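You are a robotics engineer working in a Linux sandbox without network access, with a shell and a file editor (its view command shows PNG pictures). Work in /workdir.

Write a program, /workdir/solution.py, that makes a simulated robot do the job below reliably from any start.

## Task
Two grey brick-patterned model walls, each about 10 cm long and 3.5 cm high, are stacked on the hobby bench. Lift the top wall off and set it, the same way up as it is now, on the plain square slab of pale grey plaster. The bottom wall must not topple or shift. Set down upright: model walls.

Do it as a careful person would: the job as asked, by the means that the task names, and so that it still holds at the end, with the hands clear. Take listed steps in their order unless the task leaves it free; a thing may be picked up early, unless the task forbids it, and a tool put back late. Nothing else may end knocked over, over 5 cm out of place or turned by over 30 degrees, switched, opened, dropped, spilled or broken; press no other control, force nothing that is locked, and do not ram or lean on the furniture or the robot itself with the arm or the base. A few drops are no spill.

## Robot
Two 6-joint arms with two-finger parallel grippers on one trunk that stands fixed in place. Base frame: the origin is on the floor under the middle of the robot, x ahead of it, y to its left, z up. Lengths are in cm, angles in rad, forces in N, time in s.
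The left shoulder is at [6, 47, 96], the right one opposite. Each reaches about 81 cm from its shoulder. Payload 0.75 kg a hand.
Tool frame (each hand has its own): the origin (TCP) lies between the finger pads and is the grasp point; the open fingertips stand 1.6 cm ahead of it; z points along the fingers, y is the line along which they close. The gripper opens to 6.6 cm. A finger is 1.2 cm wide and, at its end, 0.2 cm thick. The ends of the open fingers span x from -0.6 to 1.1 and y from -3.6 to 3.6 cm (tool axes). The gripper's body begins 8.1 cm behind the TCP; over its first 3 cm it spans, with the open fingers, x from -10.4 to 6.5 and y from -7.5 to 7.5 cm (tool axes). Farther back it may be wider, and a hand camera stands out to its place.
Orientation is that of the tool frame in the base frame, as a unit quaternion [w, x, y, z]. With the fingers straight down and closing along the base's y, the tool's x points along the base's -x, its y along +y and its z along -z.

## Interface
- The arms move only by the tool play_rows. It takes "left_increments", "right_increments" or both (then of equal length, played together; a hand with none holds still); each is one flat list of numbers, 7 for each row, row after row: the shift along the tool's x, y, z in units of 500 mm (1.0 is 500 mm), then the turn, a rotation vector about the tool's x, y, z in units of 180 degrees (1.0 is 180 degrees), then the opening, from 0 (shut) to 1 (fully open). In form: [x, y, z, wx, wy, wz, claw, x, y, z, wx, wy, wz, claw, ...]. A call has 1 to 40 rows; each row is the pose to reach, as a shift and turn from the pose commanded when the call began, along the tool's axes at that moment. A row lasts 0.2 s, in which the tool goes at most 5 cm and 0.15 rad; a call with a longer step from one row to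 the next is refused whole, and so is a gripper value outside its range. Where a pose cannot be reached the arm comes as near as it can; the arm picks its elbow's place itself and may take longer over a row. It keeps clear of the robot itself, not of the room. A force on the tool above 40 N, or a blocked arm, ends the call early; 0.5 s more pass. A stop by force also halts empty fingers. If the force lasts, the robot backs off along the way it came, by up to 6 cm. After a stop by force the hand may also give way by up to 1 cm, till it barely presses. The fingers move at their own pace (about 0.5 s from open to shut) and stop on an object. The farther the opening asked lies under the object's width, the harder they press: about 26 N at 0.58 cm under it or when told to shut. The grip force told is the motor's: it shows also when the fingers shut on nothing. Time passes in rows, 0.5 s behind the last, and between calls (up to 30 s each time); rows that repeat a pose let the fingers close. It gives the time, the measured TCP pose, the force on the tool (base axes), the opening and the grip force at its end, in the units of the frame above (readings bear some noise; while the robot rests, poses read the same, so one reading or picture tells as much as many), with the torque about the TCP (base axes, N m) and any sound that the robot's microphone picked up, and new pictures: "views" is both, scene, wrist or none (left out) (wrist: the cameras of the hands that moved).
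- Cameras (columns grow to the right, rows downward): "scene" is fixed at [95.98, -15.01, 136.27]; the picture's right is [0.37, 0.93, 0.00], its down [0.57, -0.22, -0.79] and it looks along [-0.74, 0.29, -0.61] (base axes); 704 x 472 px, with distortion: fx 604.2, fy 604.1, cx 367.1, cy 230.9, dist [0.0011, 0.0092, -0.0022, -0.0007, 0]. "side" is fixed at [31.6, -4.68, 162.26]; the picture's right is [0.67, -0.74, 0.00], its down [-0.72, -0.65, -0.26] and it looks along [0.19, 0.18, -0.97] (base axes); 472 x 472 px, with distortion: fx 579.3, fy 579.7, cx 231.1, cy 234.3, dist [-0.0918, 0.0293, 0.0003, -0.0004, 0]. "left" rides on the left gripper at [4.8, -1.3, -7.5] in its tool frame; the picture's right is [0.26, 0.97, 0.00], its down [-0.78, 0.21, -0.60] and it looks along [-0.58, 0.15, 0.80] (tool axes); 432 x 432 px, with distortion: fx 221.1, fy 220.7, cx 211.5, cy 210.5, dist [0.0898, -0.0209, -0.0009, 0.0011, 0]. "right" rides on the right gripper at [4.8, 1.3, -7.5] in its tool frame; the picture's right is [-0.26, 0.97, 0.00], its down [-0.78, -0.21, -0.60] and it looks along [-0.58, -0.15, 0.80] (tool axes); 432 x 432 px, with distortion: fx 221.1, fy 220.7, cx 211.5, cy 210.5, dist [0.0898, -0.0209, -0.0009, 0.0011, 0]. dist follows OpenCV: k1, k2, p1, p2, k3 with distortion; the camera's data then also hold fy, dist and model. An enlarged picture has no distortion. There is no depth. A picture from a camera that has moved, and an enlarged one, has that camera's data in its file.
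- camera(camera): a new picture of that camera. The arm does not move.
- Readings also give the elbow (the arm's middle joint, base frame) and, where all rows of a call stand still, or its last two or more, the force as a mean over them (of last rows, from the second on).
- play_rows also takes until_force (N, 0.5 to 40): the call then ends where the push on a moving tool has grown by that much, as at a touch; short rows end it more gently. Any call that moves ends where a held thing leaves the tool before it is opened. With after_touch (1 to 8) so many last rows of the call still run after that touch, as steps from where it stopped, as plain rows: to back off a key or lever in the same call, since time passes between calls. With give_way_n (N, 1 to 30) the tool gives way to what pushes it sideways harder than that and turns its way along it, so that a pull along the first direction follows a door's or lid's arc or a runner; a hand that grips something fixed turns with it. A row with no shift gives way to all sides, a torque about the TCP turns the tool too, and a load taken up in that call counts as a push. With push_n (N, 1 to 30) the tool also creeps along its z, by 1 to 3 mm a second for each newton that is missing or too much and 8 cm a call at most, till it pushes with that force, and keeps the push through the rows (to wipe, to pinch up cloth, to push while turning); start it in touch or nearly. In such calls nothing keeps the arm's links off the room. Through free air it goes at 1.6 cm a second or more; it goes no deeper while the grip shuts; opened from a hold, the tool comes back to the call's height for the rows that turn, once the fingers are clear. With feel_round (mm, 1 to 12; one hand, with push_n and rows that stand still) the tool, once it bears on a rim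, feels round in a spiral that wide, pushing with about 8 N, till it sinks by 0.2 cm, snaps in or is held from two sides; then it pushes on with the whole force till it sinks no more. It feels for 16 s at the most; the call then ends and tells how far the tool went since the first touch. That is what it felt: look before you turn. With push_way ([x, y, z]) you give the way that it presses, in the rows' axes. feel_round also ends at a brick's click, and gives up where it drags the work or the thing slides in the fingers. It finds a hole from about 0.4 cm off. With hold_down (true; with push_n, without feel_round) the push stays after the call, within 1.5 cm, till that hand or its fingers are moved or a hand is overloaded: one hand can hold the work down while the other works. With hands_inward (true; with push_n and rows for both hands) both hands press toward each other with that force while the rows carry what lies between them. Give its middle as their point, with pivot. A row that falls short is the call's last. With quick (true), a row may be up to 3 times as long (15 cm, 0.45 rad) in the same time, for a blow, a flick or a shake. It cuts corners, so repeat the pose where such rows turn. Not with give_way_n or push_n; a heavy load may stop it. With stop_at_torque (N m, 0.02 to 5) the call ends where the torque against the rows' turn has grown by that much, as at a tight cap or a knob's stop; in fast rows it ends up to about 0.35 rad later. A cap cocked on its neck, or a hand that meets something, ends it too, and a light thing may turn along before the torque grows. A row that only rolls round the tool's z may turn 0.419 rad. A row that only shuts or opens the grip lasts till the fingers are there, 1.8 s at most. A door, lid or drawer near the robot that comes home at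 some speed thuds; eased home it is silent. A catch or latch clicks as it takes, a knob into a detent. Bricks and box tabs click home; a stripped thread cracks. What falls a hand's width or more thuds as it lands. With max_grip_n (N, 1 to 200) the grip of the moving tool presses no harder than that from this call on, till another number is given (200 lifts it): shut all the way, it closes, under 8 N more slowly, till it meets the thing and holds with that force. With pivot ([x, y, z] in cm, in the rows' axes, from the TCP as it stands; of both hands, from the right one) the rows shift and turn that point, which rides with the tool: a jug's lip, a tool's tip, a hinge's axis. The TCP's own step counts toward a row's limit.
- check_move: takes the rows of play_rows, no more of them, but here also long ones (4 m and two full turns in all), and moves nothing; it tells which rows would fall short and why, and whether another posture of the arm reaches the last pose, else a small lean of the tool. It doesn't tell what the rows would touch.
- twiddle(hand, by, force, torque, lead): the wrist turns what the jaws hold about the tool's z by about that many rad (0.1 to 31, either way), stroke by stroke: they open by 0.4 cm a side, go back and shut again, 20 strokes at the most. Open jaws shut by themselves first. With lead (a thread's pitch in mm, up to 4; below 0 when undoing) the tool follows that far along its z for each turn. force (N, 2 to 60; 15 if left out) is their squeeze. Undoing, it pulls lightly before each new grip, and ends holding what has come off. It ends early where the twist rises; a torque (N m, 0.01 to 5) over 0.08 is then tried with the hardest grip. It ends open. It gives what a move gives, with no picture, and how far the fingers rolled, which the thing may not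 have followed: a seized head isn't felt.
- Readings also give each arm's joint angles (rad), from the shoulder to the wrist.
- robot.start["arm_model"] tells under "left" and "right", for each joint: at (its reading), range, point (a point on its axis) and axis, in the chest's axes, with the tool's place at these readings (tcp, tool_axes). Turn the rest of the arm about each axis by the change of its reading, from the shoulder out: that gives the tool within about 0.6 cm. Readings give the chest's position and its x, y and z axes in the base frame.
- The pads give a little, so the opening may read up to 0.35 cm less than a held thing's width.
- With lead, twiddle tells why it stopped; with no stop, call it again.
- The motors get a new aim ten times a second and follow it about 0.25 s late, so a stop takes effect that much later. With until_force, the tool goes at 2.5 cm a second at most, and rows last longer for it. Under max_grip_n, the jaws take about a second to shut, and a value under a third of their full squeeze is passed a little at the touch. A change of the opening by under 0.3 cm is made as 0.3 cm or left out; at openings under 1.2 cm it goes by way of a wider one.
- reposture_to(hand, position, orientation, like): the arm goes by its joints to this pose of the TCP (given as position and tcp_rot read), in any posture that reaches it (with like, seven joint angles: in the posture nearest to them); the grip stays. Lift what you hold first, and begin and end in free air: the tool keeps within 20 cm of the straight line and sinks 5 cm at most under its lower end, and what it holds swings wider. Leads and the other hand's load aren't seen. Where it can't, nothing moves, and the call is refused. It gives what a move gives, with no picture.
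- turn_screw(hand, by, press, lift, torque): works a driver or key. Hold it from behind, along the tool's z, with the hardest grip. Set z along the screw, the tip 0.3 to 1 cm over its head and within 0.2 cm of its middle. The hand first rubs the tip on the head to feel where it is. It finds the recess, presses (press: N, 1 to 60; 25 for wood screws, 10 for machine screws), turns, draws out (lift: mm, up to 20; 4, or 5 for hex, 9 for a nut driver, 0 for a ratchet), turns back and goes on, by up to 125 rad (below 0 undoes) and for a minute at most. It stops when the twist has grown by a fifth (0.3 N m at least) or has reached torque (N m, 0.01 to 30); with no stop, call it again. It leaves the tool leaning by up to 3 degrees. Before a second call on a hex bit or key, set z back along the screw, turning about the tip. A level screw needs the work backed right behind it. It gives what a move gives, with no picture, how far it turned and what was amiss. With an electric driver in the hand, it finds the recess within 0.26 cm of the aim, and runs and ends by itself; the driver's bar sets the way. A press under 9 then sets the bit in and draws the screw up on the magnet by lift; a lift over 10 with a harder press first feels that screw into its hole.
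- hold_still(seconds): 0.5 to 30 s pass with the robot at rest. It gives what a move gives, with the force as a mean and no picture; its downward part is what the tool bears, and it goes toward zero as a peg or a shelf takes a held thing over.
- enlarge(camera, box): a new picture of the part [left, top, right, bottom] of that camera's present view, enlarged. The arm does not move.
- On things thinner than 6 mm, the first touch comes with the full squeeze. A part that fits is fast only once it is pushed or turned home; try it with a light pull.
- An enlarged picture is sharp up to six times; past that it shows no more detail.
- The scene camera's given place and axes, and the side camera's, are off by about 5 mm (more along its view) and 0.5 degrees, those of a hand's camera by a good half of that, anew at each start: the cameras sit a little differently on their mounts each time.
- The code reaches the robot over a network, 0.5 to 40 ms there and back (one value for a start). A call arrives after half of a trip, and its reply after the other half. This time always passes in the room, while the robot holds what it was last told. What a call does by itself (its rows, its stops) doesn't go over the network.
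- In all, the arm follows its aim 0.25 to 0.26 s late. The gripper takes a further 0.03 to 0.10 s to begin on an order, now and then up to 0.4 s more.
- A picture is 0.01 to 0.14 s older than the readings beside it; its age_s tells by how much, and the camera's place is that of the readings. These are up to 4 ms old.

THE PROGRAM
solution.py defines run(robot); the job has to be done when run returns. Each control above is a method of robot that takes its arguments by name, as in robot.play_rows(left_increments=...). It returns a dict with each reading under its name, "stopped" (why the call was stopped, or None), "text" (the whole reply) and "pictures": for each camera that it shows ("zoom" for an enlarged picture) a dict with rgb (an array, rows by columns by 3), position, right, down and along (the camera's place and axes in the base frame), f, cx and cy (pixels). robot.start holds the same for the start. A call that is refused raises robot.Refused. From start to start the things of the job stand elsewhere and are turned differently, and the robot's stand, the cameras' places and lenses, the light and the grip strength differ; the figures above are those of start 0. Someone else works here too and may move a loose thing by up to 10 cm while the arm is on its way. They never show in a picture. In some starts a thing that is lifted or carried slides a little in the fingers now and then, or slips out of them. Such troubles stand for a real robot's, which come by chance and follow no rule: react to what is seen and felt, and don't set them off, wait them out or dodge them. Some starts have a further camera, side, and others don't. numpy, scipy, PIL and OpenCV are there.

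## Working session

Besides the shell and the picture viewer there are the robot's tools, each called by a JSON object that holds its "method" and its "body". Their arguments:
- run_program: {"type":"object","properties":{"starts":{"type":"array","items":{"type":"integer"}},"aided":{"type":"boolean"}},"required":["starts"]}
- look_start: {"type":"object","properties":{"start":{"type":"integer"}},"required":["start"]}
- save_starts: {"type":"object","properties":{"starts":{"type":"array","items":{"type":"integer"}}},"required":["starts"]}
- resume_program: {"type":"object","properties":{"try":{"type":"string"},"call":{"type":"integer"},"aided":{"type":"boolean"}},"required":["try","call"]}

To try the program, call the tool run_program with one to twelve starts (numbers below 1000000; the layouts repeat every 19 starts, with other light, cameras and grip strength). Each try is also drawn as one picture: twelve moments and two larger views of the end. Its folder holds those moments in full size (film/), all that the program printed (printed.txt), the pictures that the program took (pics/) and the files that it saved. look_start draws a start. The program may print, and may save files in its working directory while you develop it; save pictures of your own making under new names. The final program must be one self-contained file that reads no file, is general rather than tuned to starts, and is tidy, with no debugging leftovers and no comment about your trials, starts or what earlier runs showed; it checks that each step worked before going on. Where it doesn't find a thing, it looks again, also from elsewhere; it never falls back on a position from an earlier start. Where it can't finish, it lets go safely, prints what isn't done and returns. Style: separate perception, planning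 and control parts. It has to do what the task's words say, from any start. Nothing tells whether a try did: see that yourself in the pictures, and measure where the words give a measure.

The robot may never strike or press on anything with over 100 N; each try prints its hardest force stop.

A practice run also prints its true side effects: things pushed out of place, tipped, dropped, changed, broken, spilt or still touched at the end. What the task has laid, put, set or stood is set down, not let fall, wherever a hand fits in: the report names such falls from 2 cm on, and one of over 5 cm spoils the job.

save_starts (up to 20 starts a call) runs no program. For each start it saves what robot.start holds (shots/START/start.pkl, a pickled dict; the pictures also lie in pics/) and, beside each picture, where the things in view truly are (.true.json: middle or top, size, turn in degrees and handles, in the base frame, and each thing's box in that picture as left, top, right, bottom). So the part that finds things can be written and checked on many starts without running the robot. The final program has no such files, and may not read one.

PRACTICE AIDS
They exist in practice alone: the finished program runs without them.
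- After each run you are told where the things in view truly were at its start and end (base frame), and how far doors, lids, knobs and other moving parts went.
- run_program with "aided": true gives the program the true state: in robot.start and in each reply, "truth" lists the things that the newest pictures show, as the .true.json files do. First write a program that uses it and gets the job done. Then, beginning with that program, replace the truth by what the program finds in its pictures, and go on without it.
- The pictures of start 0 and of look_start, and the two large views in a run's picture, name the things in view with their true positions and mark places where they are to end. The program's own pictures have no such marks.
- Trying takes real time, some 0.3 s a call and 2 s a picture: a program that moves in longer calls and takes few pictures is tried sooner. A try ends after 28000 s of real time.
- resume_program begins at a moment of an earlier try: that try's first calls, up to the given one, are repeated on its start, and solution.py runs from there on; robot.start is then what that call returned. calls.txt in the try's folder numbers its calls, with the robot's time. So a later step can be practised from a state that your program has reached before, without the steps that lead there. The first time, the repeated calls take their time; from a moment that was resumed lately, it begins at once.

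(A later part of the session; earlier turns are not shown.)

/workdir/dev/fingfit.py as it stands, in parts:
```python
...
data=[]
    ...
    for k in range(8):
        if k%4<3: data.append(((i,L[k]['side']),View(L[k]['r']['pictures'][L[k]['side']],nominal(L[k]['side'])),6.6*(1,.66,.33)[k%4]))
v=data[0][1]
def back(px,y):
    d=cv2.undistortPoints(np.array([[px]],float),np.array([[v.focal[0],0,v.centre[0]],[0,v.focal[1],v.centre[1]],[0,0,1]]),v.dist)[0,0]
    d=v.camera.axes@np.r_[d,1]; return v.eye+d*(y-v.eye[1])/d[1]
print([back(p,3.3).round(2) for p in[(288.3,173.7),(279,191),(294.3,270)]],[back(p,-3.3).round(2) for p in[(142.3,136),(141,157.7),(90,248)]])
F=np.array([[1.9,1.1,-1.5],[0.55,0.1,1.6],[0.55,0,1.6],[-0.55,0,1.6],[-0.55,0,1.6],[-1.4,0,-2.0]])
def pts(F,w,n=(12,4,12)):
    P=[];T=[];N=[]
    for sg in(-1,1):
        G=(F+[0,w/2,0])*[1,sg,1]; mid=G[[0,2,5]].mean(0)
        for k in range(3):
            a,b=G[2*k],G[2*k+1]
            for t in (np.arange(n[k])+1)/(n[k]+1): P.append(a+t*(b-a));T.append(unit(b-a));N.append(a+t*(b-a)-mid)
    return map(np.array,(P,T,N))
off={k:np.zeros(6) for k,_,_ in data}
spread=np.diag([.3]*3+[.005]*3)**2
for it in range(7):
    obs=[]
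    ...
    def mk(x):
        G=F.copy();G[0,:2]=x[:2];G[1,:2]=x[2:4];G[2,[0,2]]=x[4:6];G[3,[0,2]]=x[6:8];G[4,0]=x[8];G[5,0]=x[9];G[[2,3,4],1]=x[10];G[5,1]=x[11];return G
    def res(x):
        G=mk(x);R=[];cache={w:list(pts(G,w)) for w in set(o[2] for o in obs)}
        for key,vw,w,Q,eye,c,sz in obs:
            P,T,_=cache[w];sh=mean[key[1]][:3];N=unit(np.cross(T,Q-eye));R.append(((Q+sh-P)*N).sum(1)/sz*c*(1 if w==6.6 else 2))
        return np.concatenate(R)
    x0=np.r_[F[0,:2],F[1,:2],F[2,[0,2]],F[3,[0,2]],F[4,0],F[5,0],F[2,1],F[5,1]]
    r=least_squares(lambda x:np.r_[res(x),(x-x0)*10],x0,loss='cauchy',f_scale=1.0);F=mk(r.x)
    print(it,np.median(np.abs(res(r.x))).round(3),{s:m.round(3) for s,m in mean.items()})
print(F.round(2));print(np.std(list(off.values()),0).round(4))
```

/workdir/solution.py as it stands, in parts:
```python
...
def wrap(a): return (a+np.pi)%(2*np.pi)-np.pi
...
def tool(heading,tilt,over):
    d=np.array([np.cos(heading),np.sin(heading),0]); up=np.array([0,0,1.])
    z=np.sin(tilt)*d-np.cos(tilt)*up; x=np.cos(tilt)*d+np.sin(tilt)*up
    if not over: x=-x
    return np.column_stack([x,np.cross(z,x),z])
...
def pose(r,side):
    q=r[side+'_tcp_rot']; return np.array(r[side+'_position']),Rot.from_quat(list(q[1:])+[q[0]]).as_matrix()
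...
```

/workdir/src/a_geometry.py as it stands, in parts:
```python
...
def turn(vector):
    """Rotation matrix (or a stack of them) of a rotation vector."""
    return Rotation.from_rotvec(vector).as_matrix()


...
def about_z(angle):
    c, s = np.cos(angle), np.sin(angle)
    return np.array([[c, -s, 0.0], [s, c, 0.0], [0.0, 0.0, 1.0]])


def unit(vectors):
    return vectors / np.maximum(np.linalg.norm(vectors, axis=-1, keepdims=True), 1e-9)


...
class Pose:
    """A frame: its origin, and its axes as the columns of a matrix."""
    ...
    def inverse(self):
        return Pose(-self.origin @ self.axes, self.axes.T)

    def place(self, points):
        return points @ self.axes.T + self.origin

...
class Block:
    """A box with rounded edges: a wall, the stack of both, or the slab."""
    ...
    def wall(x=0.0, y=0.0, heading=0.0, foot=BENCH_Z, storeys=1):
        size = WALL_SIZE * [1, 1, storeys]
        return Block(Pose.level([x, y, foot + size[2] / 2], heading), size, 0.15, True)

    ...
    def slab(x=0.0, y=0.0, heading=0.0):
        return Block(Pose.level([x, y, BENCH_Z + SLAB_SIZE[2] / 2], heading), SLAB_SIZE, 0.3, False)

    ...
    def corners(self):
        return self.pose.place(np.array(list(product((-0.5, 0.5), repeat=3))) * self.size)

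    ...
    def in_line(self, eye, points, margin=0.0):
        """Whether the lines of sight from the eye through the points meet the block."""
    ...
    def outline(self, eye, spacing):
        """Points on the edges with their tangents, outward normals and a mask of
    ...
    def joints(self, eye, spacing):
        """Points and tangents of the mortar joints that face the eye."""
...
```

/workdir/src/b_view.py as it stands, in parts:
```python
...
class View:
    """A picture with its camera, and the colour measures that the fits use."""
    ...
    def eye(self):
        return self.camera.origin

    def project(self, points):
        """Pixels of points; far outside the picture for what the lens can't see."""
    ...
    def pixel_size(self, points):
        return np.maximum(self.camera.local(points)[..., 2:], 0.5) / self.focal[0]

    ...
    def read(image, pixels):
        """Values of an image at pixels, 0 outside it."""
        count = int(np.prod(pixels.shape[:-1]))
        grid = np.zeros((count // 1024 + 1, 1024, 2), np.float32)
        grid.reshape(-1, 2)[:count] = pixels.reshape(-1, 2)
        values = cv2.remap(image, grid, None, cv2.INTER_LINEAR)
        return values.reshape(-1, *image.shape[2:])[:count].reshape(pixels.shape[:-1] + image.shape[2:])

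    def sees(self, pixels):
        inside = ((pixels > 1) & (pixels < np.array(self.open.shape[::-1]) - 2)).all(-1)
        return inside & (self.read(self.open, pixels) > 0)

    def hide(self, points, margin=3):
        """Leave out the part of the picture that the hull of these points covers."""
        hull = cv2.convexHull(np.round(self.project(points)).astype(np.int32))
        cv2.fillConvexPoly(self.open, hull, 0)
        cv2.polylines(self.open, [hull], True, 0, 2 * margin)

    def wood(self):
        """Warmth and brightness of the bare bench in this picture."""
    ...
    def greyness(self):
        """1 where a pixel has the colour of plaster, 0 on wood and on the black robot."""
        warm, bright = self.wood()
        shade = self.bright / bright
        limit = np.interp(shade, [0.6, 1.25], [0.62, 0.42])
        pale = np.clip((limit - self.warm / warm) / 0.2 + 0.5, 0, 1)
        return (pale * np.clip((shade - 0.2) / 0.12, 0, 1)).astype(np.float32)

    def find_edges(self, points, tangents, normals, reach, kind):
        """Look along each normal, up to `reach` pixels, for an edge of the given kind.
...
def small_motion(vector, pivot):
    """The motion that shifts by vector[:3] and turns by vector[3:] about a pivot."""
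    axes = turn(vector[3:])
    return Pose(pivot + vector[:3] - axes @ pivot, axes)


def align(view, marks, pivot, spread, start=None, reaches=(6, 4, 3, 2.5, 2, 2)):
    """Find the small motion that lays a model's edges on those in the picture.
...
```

```bash
cd /workdir; python3 - <<'E'
s=open('dev/fingfit.py').read()
s=s.replace("F=np.array([[1.9,1.1,-1.5],[0.55,0.1,1.6],[0.55,0,1.6],[-0.55,0,1.6],[-0.55,0,1.6],[-1.4,0,-2.0]])",
"""def plane(p,q,sg):
    n=np.cross(back(p,3.3*sg)-v.eye,back(q,3.3*sg)-v.eye);return n*[1,sg,1],v.eye*[1,sg,1]
pl=[plane((288.3,173.7),(330,194),1),plane((142.3,136),(90,135),-1)]
def at(z):
    xy=np.linalg.solve([n[:2] for n,e in pl],[n@e-n[2]*z for n,e in pl]);return [xy[0],xy[1]-3.3,z]
print(at(1.6),at(-1))
F=np.array([at(-1.0),at(1.6),[1.08,0,1.8],[0.1,0,1.8],[0.1,0,1.8],[-0.6,0,-2.0]])""")
s=s.replace("*10]","*30]")
s+="""
ims=[]
for j in (0,1,7,12,30,55,121,122):
    key,vw,w=data[j];im=cv2.resize(vw.rgb[90:290,60:370,::-1].astype(np.uint8),None,fx=1.5,fy=1.5);P,_,_=pts(F,w)
    for p in (vw.project(small_motion(off[key],vw.eye).place(P))-[60,90]+.5)*1.5-.5: cv2.circle(im,tuple(np.round(p).astype(int).tolist()),1,(0,255,0),-1)
    ims.append(im)
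cv2.imwrite('v.png',np.vstack([np.hstack(ims[:4]),np.hstack(ims[4:])]))
"""
open('dev/fingfit.py','w').write(s)
E
python3 dev/fingfit.py
```

```text
[array([1.1, 3.3, 1.7]), array([0.15, 3.3 , 1.7 ]), array([-0.83,  3.3 , -2.24])] [array([ 1.05, -3.3 ,  1.9 ]), array([ 0.05, -3.3 ,  1.94]), array([-0.28, -3.3 , -3.26])]
[np.float64(1.0310361117847198), np.float64(0.4719772900275676), 1.6] [np.float64(1.3092601523456944), np.float64(2.767472532842871), -1]
0 0.818 {'left': array([-0.269, -0.115, -0.226, -0.   , -0.001, -0.001]), 'right': array([-0.191,  0.09 , -0.251,  0.001, -0.   ,  0.001])}
1 0.506 {'left': array([-0.045, -0.021, -0.002,  0.   ,  0.   ,  0.   ]), 'right': array([ 0.029, -0.012, -0.021, -0.   ,  0.   , -0.   ])}
2 0.53 {'left': array([-0.047, -0.032,  0.001, -0.   ,  0.   ,  0.001]), 'right': array([ 0.028, -0.001, -0.013,  0.   ,  0.   , -0.001])}
3 0.486 {'left': array([-0.048, -0.033,  0.002, -0.   ,  0.   ,  0.001]), 'right': array([ 0.026, -0.001, -0.014,  0.   ,  0.   , -0.001])}
4 0.487 {'left': array([-0.048, -0.033,  0.003, -0.   ,  0.   ,  0.001]), 'right': array([ 0.026, -0.   , -0.013,  0.   ,  0.   , -0.001])}
5 0.487 {'left': array([-0.048, -0.033,  0.003, -0.   ,  0.   ,  0.001]), 'right': array([ 0.026, -0.   , -0.014,  0.   ,  0.   , -0.001])}
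6 0.487 {'left': array([-0.048, -0.033,  0.003, -0.   ,  0.   ,  0.001]), 'right': array([ 0.026, -0.   , -0.014,  0.   ,  0.   , -0.001])}
[[ 1.36  1.33 -1.  ]
 [ 0.8   0.29  1.6 ]
 [ 1.08  0.09  1.79]
 [ 0.1   0.09  1.83]
 [-0.28  0.09  1.8 ]
 [-1.59  0.45 -2.  ]]
[0.2664 0.1834 0.2767 0.0009 0.0005 0.0016]
```

View /workdir/v.png

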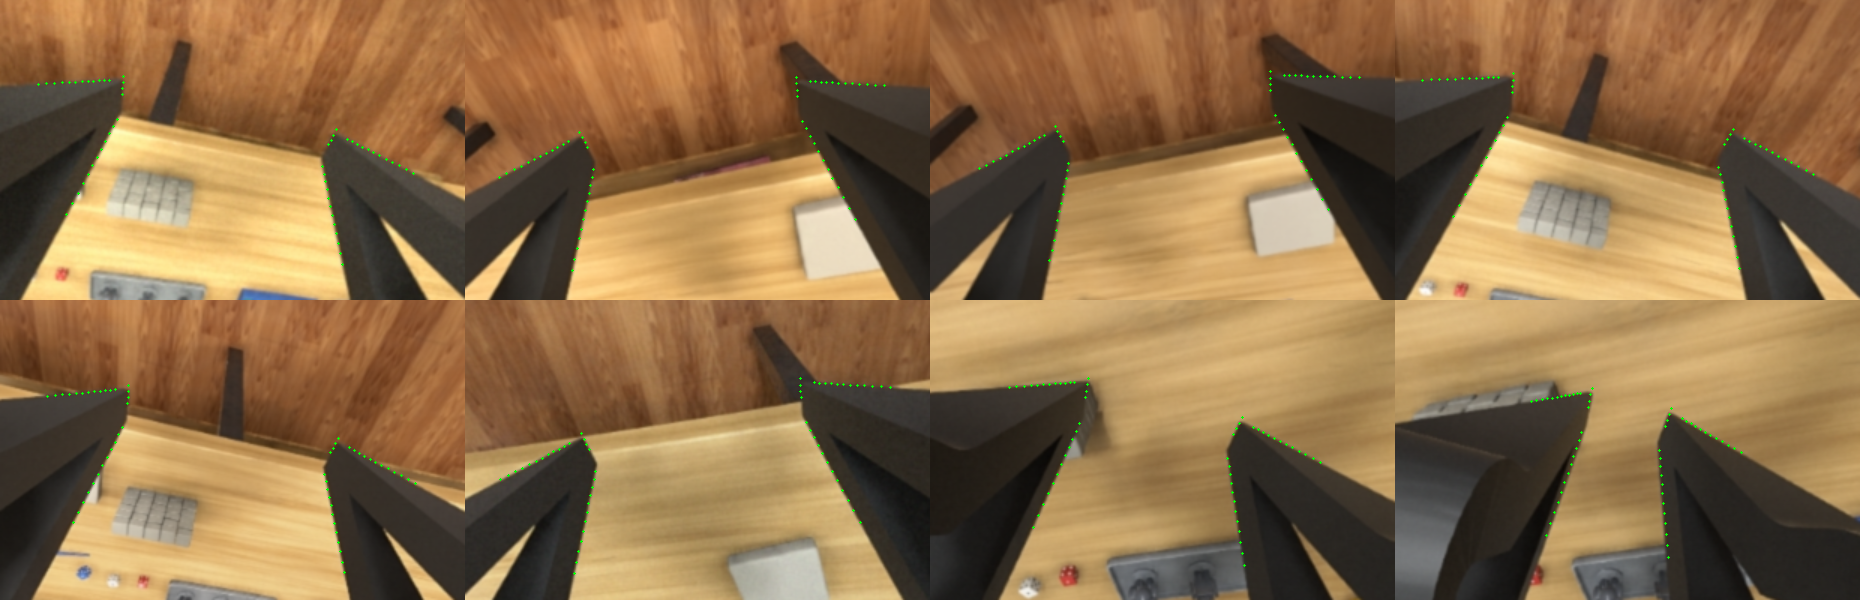

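```bash
cd /workdir; python3 - <<'E'
s=open('dev/fingfit.py').read()
s=s.replace("if k%4<3:","if k%4<1:")
s=s.replace("F=np.array([at(-1.0),at(1.6),[1.08,0,1.8],[0.1,0,1.8],[0.1,0,1.8],[-0.6,0,-2.0]])","F=np.array([[1.36,1.33,-1],[.78,.15,1.75],[.78,.15,1.75],[-.28,.09,1.8],[-.28,.09,1.8],[-1.59,.45,-2]])")
s=s.replace("G=F.copy();G[0,:2]=x[:2];G[1,:2]=x[2:4];G[2,[0,2]]=x[4:6];G[3,[0,2]]=x[6:8];G[4,0]=x[8];G[5,0]=x[9];G[[2,3,4],1]=x[10];G[5,1]=x[11];return G","G=F.copy();G[0,:2]=x[:2];G[1]=G[2]=x[2:5];G[3]=G[4]=x[5:8];G[5,:2]=x[8:];return G")
s=s.replace("x0=np.r_[F[0,:2],F[1,:2],F[2,[0,2]],F[3,[0,2]],F[4,0],F[5,0],F[2,1],F[5,1]]","x0=np.r_[F[0,:2],F[1],F[3],F[5,:2]]")
s=s.replace("sh=mean[key[1]][:3]","sh=0*mean[key[1]][:3]").replace("*30]","*10]").replace("range(7)","range(14)")
s=s.replace("    print(it,","    if it%4==1: print(np.median(res(r.x).reshape(len(obs),-1)[0:120:2],0).round(1))\n    if it%4==1: print(it,")
s=s.replace("F=mk(r.x)\n","F=mk(r.x)\n    sh=(mean['left']+mean['right'])[:3]/2*[1,0,1];F=F+sh*(it<12)\n")
s=s.replace("(0,1,7,12,30,55,121,122)","(0,1,7,12,30,55,121,128)")
open('dev/fingfit.py','w').write(s)
E
python3 dev/fingfit.py
```

```text
[array([1.1, 3.3, 1.7]), array([0.15, 3.3 , 1.7 ]), array([-0.83,  3.3 , -2.24])] [array([ 1.05, -3.3 ,  1.9 ]), array([ 0.05, -3.3 ,  1.94]), array([-0.28, -3.3 , -3.26])]
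[np.float64(1.0310361117847198), np.float64(0.4719772900275676), 1.6] [np.float64(1.3092601523456944), np.float64(2.767472532842871), -1]
[-0.1 -0.   0.  -0.   0.1  0.1  0.1  0.2  0.2  0.2  0.2 -0.  -0.  -0.
  0.  -0.  -0.1 -0.1 -0.  -0.  -0.  -0.1 -0.  -0.   0.   0.   0.   0.1
  0.   0.  -0.  -0.   0.   0.   0.   0.1  0.1  0.3  0.6  0.7  0.1  0.
  0.   0.  -0.1 -0.1 -0.  -0.  -0.  -0.  -0.   0.  -0.   0.   0.1 -0. ]
1 0.118 {'left': array([-0.037, -0.033,  0.008, -0.   ,  0.   ,  0.001]), 'right': array([ 0.037, -0.   , -0.008,  0.   ,  0.   , -0.001])}
[-0.1 -0.1  0.  -0.   0.   0.1  0.1  0.2  0.2  0.2  0.2 -0.   0.   0.
  0.1  0.  -0.1 -0.1 -0.  -0.1 -0.1 -0.1 -0.  -0.   0.   0.   0.   0.1
 -0.  -0.  -0.   0.  -0.   0.  -0.   0.   0.1  0.2  0.8  0.7  0.1  0.
  0.   0.  -0.1 -0.1 -0.  -0.  -0.  -0.  -0.   0.  -0.   0.   0.1 -0. ]
5 0.107 {'left': array([-0.037, -0.036,  0.007, -0.   ,  0.   ,  0.001]), 'right': array([ 0.038,  0.003, -0.008,  0.   ,  0.   , -0.001])}
[-0.1 -0.1  0.  -0.   0.   0.1  0.1  0.2  0.2  0.2  0.2 -0.   0.   0.
  0.1  0.  -0.1 -0.1 -0.  -0.  -0.  -0.1 -0.  -0.   0.   0.   0.   0.1
 -0.  -0.  -0.  -0.  -0.   0.  -0.   0.   0.1  0.2  0.8  0.7  0.1  0.
  0.   0.  -0.1 -0.1 -0.  -0.  -0.  -0.  -0.   0.  -0.   0.   0.1 -0. ]
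9 0.106 {'left': array([-0.037, -0.039,  0.007, -0.   ,  0.   ,  0.001]), 'right': array([ 0.038,  0.006, -0.008,  0.   ,  0.   , -0.001])}
[-0.1 -0.1  0.  -0.   0.   0.1  0.1  0.2  0.2  0.2  0.2 -0.   0.   0.
  0.1  0.  -0.1 -0.1 -0.  -0.  -0.1 -0.1 -0.  -0.   0.   0.   0.   0.1
 -0.  -0.  -0.  -0.  -0.   0.  -0.   0.   0.1  0.2  0.8  0.7  0.1  0.
  0.  -0.  -0.1 -0.1 -0.  -0.   0.  -0.   0.   0.  -0.   0.   0.1 -0. ]
13 0.105 {'left': array([-0.036, -0.041,  0.007, -0.   ,  0.   ,  0.001]), 'right': array([ 0.038,  0.008, -0.008,  0.   ,  0.   , -0.001])}
[[ 1.29  1.48 -0.97]
 [ 0.76  0.1   1.82]
 [ 0.76  0.1   1.82]
 [-0.25  0.06  1.72]
 [-0.25  0.06  1.72]
 [-1.55  0.42 -1.97]]
[0.2673 0.1834 0.2762 0.0009 0.0005 0.0014]
```

```bash
cd /workdir
cat > src/c_find.py <<'E'
# The edge of a finger as the hand camera sees it: tool x, distance outward from the pad, tool z.
FINGER_EDGE = np.array([[1.29, 1.48, -0.97], [0.76, 0.10, 1.82], [-0.25, 0.06, 1.72], [-1.55, 0.42, -1.97]])


def finger_edges(opening):
    return [(FINGER_EDGE + [0, opening / 2, 0]) * [1, side, 1] for side in (-1, 1)]


def calibrate_mount(picture, mount, opening):
    """Correct a hand camera's pose in the tool frame by where it sees the fingers.
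    Returns the pose and the share of the fingers' edges that was found."""
    view = View(picture, mount)
    points, tangents, outward = [], [], []
    for edge in finger_edges(opening):
        for a, b, count in zip(edge, edge[1:], (12, 4, 12)):
            for share in np.arange(1, count + 1) / (count + 1):
                points.append(a + share * (b - a)), tangents.append(unit(b - a))
                outward.append(points[-1] - edge.mean(0))
    points, tangents = np.array(points), np.array(tangents)

    def marks(motion, reach):
        at, along = motion.place(points), tangents @ motion.axes.T
        normals = unit(np.cross(along, at - view.eye))
        normals *= np.sign((normals * outward).sum(1, keepdims=True))
        return (at, normals, *view.find_edges(at, along, normals, reach, "finger"))

    spread = np.diag([0.3] * 3 + [0.005] * 3) ** 2
    vector, agreed = align(view, marks, view.eye, spread, reaches=(18, 14, 10, 6, 3, 2, 2))
    return small_motion(vector, view.eye).inverse() @ mount, agreed


def hide_fingers(view, tool, opening):
    for edge in finger_edges(opening):
        roots = edge[[0, 3]] + 0.8 * (edge[[0, 3]] - edge[[1, 2]])
        view.hide(tool.place(np.vstack([edge, roots])))


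def outline_contrast(view, grey, block, others, origins, axes, margin):
    """For each motion of the block, how much greyer it is just inside its outline than outside."""
    eyes = np.einsum("nji,nj->ni", axes, view.eye - origins)[:, None]
    points, _, normals, rim = block.outline(eyes, 1.4)
    step = normals * margin * np.linalg.norm(points - eyes, axis=-1, keepdims=True) / view.focal[0]
    inner, outer = (view.project((points + side * step) @ axes.transpose(0, 2, 1) + origins[:, None])
                    for side in (-1, 1))
    valid = rim & view.sees(inner) & view.sees(outer)
    contrast = view.read(grey, inner) - view.read(grey, outer)
    for other in others:
        contrast = np.where(other.in_line(eyes, points + step), 0.7 * view.read(grey, inner), contrast)
    return (np.where(valid, contrast, 0.3) * rim).sum(1) / np.maximum(rim.sum(1), 1)


def block_marks(view, block, others):
    """The function that `align` needs for a block: its silhouette and its joints."""
    spacing = float(np.clip(6 * view.pixel_size(block.pose.origin)[0], 0.3, 1.0))

    def marks(motion, reach):
        moved = block.moved(motion)
        points, tangents, normals, rim = moved.outline(view.eye, spacing)
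        rim &= view.sees(view.project(points))
        points, tangents, normals = points[rim], tangents[rim], normals[rim]
        offsets, weights = view.find_edges(points, tangents, normals, reach, "rim")
        for other in others:
            outside = points + 3 * normals * view.pixel_size(points)
            weights = np.where(other.moved(motion).in_line(view.eye, outside, 0.2), 0.4 * weights, weights)
        found = [(points, normals, offsets, weights)]
        points, tangents, gaps = moved.joints(view.eye, spacing)
        gaps = gaps / view.pixel_size(points)[:, 0]
        plain = (gaps > max(2.5 * reach, 6)) & view.sees(view.project(points))
        if plain.any():
            points, tangents = points[plain], tangents[plain]
            normals = unit(np.cross(tangents, points - view.eye))
            offsets, weights = view.find_edges(points, tangents, normals, reach, "joint")
            found.append((points, normals, offsets, 0.7 * weights))
        return tuple(np.concatenate(part) for part in zip(*found))

    return marks


def doubt(shift, angle, heading, lever):
    """Covariance of a block's motion: a shift, a turn about a point `lever` short of
    its middle, and a turn of its own about the vertical."""
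    effect = np.eye(6)
    effect[:3, 3:] = np.cross(np.eye(3), lever).T
    spread = effect @ np.diag([shift] * 3 + [angle] * 3) ** 2 @ effect.T
    spread[5, 5] += heading ** 2
    return spread


def measure(view, block, others, spread):
    """The pose of a block that lies within `spread` of where it is expected.
    Returns the motion that brings it there and the share of its edges that was found."""
    pivot, grey, stiffness = block.pose.origin, view.greyness(), np.linalg.inv(spread)
    random = np.random.default_rng(0)
    mean, scatter = np.zeros(6), 1.5 * spread
    for margin in (9, 7, 5, 4, 3, 2.5, 2):
        vectors = random.multivariate_normal(mean, scatter, 500)
        axes = turn(vectors[:, 3:])
        soft = cv2.GaussianBlur(grey, (0, 0), 0.6 * margin)
        score = outline_contrast(view, soft, block, others, pivot + vectors[:, :3] - axes @ pivot, axes, margin)
        best = vectors[np.argsort(0.003 * ((vectors @ stiffness) * vectors).sum(1) - score)[:25]]
        mean, scatter = best.mean(0), 1.5 * np.cov(best.T) + 0.002 * spread
    marks = block_marks(view, block, others)
    fits = [align(view, marks, pivot, spread, start) for start in (mean, best[0], None)]
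    vector, agreed = max(fits, key=lambda fit: fit[1])
    return small_motion(vector, pivot), agreed


def body_points(block):
    shares = np.array(list(product(np.linspace(-0.4, 0.4, 5), repeat=3)))
    return block.pose.place(shares * block.size)


def search(view, model, region):
    """Places in a region of the bench where a fixed camera's picture looks like the
    model (a block at x = y = 0), as (score, block), the best first."""
    grey = view.greyness()
    (x0, x1), (y0, y1) = region
    spots = np.mgrid[x0:x1:0.7, y0:y1:0.7, 0:1].reshape(3, -1).T
    spots = spots[view.read(grey, view.project(spots + model.pose.origin)) > 0.5]
    if not len(spots):
        return []
    period = np.pi / 2 if model.size[0] == model.size[1] else np.pi
    headings = np.arange(0, period - 0.01, np.pi / 16)
    soft, margin = cv2.GaussianBlur(grey, (0, 0), 1.5), 0.55 / view.pixel_size(spots.mean(0) + model.pose.origin)[0]
    scores = np.array([outline_contrast(view, soft, model, [], spots, np.tile(about_z(heading), (len(spots), 1, 1)), margin)
                       for heading in headings])
    found = []
    for _ in range(5):
        h, s = np.unravel_index(np.argmax(scores), scores.shape)
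        if scores[h, s] < 0.3:
            break
        block, agreed = settle_on_bench(view, model.moved(Pose.level(spots[s], headings[h])))
        found.append((likeness(view, grey, block, agreed), block))
        scores[:, np.linalg.norm(spots - spots[s], axis=1) < 4.0] = 0
    return sorted(found, key=lambda item: -item[0])


def settle_on_bench(view, block, others=()):
    """Refine the place and heading of a block in a fixed camera's picture."""
    spread = np.diag([1.0, 1.0, 1e-3, 1e-4, 1e-4, 0.2]) ** 2
    vector, agreed = align(view, block_marks(view, block, others), block.pose.origin, spread)
    return block.moved(small_motion(vector, block.pose.origin)), agreed


def likeness(view, grey, block, agreed):
    """0 to 1: a grey thing with this outline, patterned if it is brickwork and else plain."""
    pixels = view.project(body_points(block))
    seen = view.sees(pixels)
    if seen.mean() < 0.5:
        return 0.0
    filled = view.read(grey, pixels[seen]).mean()
    rim = outline_contrast(view, grey, block, [], np.zeros((1, 3)), np.eye(3)[None], 2.0)[0]
    inner = view.project(replace(block, size=block.size * 0.7).corners() + (not block.bricks) * 0.0)
    mask = np.zeros(grey.shape, np.uint8)
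    cv2.fillConvexPoly(mask, cv2.convexHull(np.round(inner).astype(np.int32)), 1)
    level = view.bright[mask > 0]
    rough = np.mean(np.abs(level - np.median(level))) / np.median(level)
    pale = np.median(level) / view.wood()[1]
    view.debug = (round(float(filled), 2), round(float(rim), 2), round(float(agreed), 2), round(float(rough), 3), round(float(pale), 2))
    DEBUG.append((block, view.debug))
    return filled * (rim + agreed) / 2

DEBUG = []

E
cat > dev/lib.py <<'E'
import pickle,glob,json,time,sys
exec(''.join(open(f).read() for f in sorted(glob.glob('/workdir/src/*.py'))))
def truth(i):
    th={}
    for f in glob.glob(f'/workdir/shots/{i}/pics/*.true.json'):
        for t in json.load(open(f))['things']: th[t['name']]=t
    w,b=th['model wall'],th['plaster model base']
    return Block.wall(*w['centre'][:2],np.radians(w['yaw']),storeys=2),Block.slab(*b['centre'][:2],np.radians(b['yaw']))
def nominal(side):
    s=1 if side=='right' else -1
    A=np.column_stack([[-s*0.256,0.967,0],[-0.776,-s*0.205,-0.597],[-0.577,-s*0.153,0.802]]);u,_,v=np.linalg.svd(A)
    return Pose(np.array([4.8,s*1.3,-7.5]),u@v)
def draw(view,blocks,k=1.0,box=None):
    im=view.rgb[...,::-1].astype(np.uint8).copy(); im[view.open==0,0]//=2
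    im=cv2.resize(im,None,fx=k,fy=k,interpolation=cv2.INTER_CUBIC)
    for b,c in zip(blocks,[(0,255,0),(255,0,255),(0,0,255),(255,255,0)]):
        p,_,_,rim=b.outline(view.eye,0.3);j=b.joints(view.eye,0.4)[0]
        for q in (view.project(np.vstack([p[rim],j]))+.5)*k-.5: cv2.circle(im,tuple(np.round(q).astype(int).tolist()),0 if k<1.4 else 1,c,-1)
    return im
E
cat > dev/test_search.py <<'E'
exec(open('/workdir/dev/lib.py').read())
G={'w':[],'s':[]};B={'w':[],'s':[]}
t0=time.time()
for i in range(60):
    s=pickle.load(open(f'shots/{i}/start.pkl','rb'));W,S=truth(i)
    for cam in('scene','side'):
        v=View(s['pictures'][cam])
        for n,T,m in(('w',W,Block.wall(storeys=2)),('s',S,Block.slab())):
            DEBUG.clear();f=search(v,m,((44,80),(-45,45)));d=dict((id(b),x) for b,x in DEBUG)
            hit=False
            for k,(sc,b) in enumerate(f):
                e=np.linalg.norm(b.pose.origin-T.pose.origin);a=np.degrees(wrap(b.pose.heading-T.pose.heading,np.pi/(1+(n=='s'))))
                if e<3 and not hit: hit=True;G[n].append((sc,e,abs(a),*d[id(b)]));(k>0 or sc<0.6 or abs(a)>5) and print(i,cam,n,'rank',k,round(sc,2),round(e,1),round(a,1),d[id(b)])
                else: B[n].append((sc,*d[id(b)],i,cam=='side',*b.pose.origin[:2]))
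            if not hit: print(i,cam,n,'MISSED')
np.set_printoptions(suppress=True,precision=2,linewidth=150)
for n in G: print(n,np.percentile(G[n],[0,5,50,95,100],axis=0));b=np.array(B[n]);print(b[np.argsort(-b[:,0])[:8]])
print(time.time()-t0)
E
python3 dev/test_search.py
```

```text
0 scene s rank 0 0.57 0.9 -0.9 (0.97, 0.4, 0.78, 0.008, 1.22)Traceback (most recent call last):
  File "/workdir/dev/test_search.py", line 14, in <module>
    else: B[n].append((sc,*d[id(b)],i,cam=='side',*b.pose.origin[:2]))
                           ~^^^^^^^
KeyError: 140317819909104
```

```bash
cd /workdir; sed -i 's/            for k,(sc,b) in enumerate(f):/            f=[x for x in f if x[0]>0]\n            for k,(sc,b) in enumerate(f):/' dev/test_search.py; python3 dev/test_search.py | cut -c1-150 | tail -75
```

```text
0 scene s rank 0 0.57 0.9 -0.9 (0.97, 0.4, 0.78, 0.008, 1.22)
4 scene w rank 1 0.46 2.9 0.0 (0.61, 0.52, 1.0, 0.431, 0.46)
4 scene s MISSED
8 scene w MISSED
9 scene w rank 0 0.59 0.8 0.0 (0.78, 0.53, 1.0, 0.461, 0.44)
13 scene w rank 0 0.55 0.6 0.0 (0.74, 0.5, 1.0, 0.457, 0.42)
16 scene w rank 2 0.38 1.4 -0.2 (0.64, 0.21, 1.0, 0.477, 0.39)
18 scene w rank 1 0.61 0.8 -0.1 (0.77, 0.58, 1.0, 0.443, 0.46)
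19 scene s rank 0 0.48 1.6 0.6 (0.84, 0.44, 0.71, 0.107, 1.21)
20 scene s rank 0 0.49 1.7 0.4 (1.0, 0.2, 0.79, 0.011, 1.11)
26 scene w rank 0 0.43 0.7 0.5 (0.58, 0.47, 1.0, 0.32, 0.43)
27 scene s MISSED
34 scene w MISSED
36 side w rank 2 0.56 0.0 -1.3 (0.72, 0.54, 1.0, 0.308, 0.8)
38 scene s rank 0 0.51 0.9 0.6 (0.99, 0.34, 0.69, 0.01, 1.2)
43 scene w rank 0 0.58 0.5 0.3 (0.75, 0.55, 0.99, 0.525, 0.41)
47 scene s rank 0 0.59 1.4 0.5 (0.99, 0.47, 0.73, 0.058, 1.07)
51 scene w rank 1 0.5 1.8 -0.4 (0.65, 0.53, 1.0, 0.363, 0.43)
52 scene w rank 0 0.52 0.3 0.9 (0.78, 0.33, 1.0, 0.377, 0.4)
53 scene s rank 0 0.52 1.6 -0.9 (0.93, 0.34, 0.77, 0.007, 1.21)
w [[0.38 0.05 0.   0.58 0.21 0.76 0.04 0.38]
 [0.56 0.1  0.03 0.75 0.5  0.92 0.06 0.41]
 [0.89 0.58 0.24 0.99 0.84 1.   0.14 0.87]
 [1.   1.39 0.91 1.   1.   1.   0.5  1.01]
 [1.   2.95 1.69 1.   1.   1.   0.58 1.05]]
[[  0.9    1.     0.91   0.89   0.16   0.9   17.     0.    58.96  13.4 ]
 [  0.8    1.     0.73   0.87   0.1    0.76  44.     1.    76.7   12.4 ]
 [  0.77   1.     0.75   0.79   0.09   0.77  44.     1.    76.78  21.54]
 [  0.75   0.99   0.61   0.9    0.32   0.88  18.     1.    77.5  -43.01]
 [  0.69   1.     0.63   0.76   0.16   0.66  18.     1.    76.71  37.76]
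 [  0.69   1.     0.59   0.78   0.13   0.64  16.     1.    77.85  33.06]
 [  0.66   1.     0.5    0.81   0.16   0.65   5.     1.    76.97  42.7 ]
 [  0.65   1.     0.71   0.59   0.12   0.75   1.     1.    77.78   1.68]]
s [[0.48 0.03 0.   0.84 0.2  0.69 0.01 0.98]
 [0.62 0.14 0.02 0.96 0.47 0.77 0.01 1.02]
 [0.96 0.61 0.34 1.   0.94 1.   0.01 1.14]
 [1.   1.56 0.89 1.   1.   1.   0.06 1.24]
 [1.   2.28 1.61 1.   1.   1.   0.11 1.3 ]]
[[  0.92   0.98   0.89   1.     0.06   1.07  27.     0.    67.69 -10.47]
 [  0.75   0.9    0.72   0.95   0.09   1.11   4.     0.    63.57 -13.94]
 [  0.73   0.98   0.59   0.9    0.16   0.63  16.     1.    81.17  32.71]
 [  0.68   0.94   0.56   0.89   0.17   0.72  10.     0.    80.69  21.33]
 [  0.68   0.98   0.64   0.75   0.11   0.59  52.     1.    80.14  38.76]
 [  0.67   0.97   0.61   0.78   0.14   0.59   2.     1.    80.36  43.72]
 [  0.67   0.98   0.69   0.68   0.11   0.6   23.     1.    79.61  44.2 ]
 [  0.65   0.98   0.59   0.75   0.13   0.6   44.     1.    79.07  37.49]]
45.9035427570343
```

```bash
cd /workdir; cat > dev/show_search.py <<'E'
exec(open('/workdir/dev/lib.py').read())
ims=[];gs=[]
for i,cam,k in [(8,'scene',0),(34,'scene',0),(16,'scene',0),(26,'scene',0),(36,'side',0),(20,'scene',1),(19,'scene',1),(4,'scene',0)]:
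    s=pickle.load(open(f'shots/{i}/start.pkl','rb'));T=truth(i)[k];v=View(s['pictures'][cam])
    c=np.clip(v.project(T.pose.origin).astype(int),80,np.array(v.open.shape[::-1])-80);print(i,v.wood())
    cut=lambda im:cv2.resize(im[c[1]-80:c[1]+80,c[0]-80:c[0]+80],(240,240))
    ims.append(cut(v.rgb[...,::-1].astype(np.uint8)));gs.append(cut(cv2.cvtColor((v.greyness()*255).astype(np.uint8),8)))
cv2.imwrite('v.png',np.vstack([np.hstack(ims),np.hstack(gs)]))
E
python3 dev/show_search.py
```

```text
8 (np.float32(0.5244361), np.float32(197.40363))
34 (np.float32(0.70762503), np.float32(157.65329))
16 (np.float32(0.48389328), np.float32(178.18875))
26 (np.float32(0.6752338), np.float32(161.47374))
36 (np.float32(0.5754526), np.float32(164.19617))
20 (np.float32(0.49307406), np.float32(176.65329))
19 (np.float32(0.5905579), np.float32(165.13557))
4 (np.float32(0.70184916), np.float32(136.8777))
```

View /workdir/v.png

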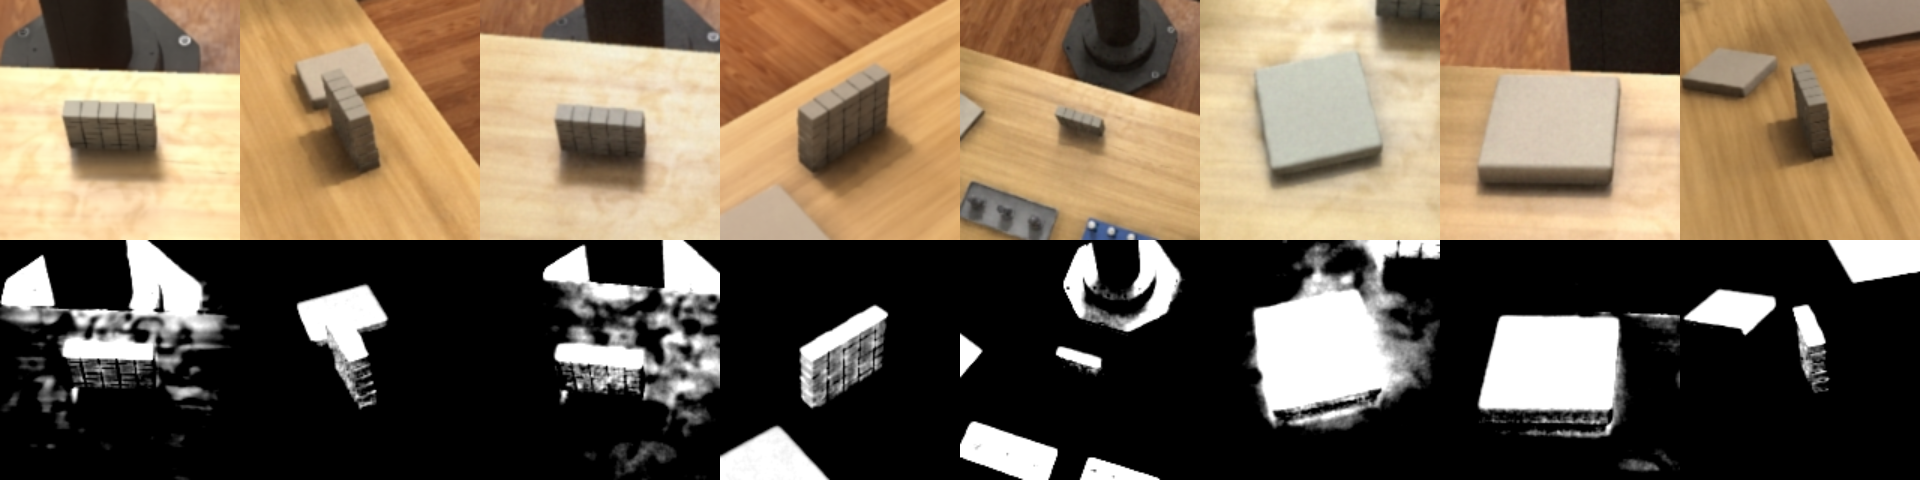

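```bash
cd /workdir; cat > dev/colours.py <<'E'
exec(open('/workdir/dev/lib.py').read())
X={0:[],1:[],2:[]}
for i in range(60):
    s=pickle.load(open(f'shots/{i}/start.pkl','rb'));T=truth(i)
    for cam in('scene','side'):
        v=View(s['pictures'][cam]);M=[]
        grid=np.mgrid[52:74:0.7,-50:50:0.7,80:81].reshape(3,-1).T;px=v.project(grid);px=px[v.sees(px)];c=v.read(v.rgb,px);c=c[(v.read(v.warm,px)>.35)&(c.mean(1)>60)];wood=np.median(c,0)
        for t in T:
            fs=[settle_on_bench(v,t.moved(Pose(np.array([a,b,0.]),np.eye(3)))) for a in(-1.5,0,1.5) for b in(-1.5,0,1.5)];b,ag=max(fs,key=lambda f:f[1])
            m=np.zeros(v.open.shape,np.uint8);cv2.fillConvexPoly(m,cv2.convexHull(np.round(v.project(b.corners())).astype(np.int32)),1);M.append(m)
        f=np.dstack([v.bright/wood.mean(),(v.rgb[...,0]-v.rgb[...,2])/(wood[0]-wood[2])])
        for k in(0,1): X[k].append(f[cv2.erode(M[k],np.ones((5,5)))>0][::3])
        u=M[0]|M[1];X[2].append(f[(cv2.dilate(u,np.ones((31,31)))>0)&(cv2.dilate(u,np.ones((7,7)))==0)][::5])
H=[np.histogram2d(*np.vstack(X[k]).T[::-1],bins=(170,160),range=[[-.2,1.5],[0,1.6]])[0] for k in X]
im=np.dstack([np.clip(np.log1p(h)/np.log(500),0,1)*255 for h in H]).astype(np.uint8)[::-1]
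im=cv2.resize(im,None,fx=4,fy=4,interpolation=0)
for a in np.arange(0,1.6,.2):
    cv2.putText(im,f'{a:.1f}',(int(a*400),675),0,.4,(255,255,255));cv2.putText(im,f'{a:.1f}',(0,int((1.5-a)*400)),0,.4,(255,255,255))
    im[:,int(a*400)]=90;im[int((1.5-a)*400)]=90
cv2.imwrite('v.png',im)
E
python3 dev/colours.py
```

```text
(no output)
```

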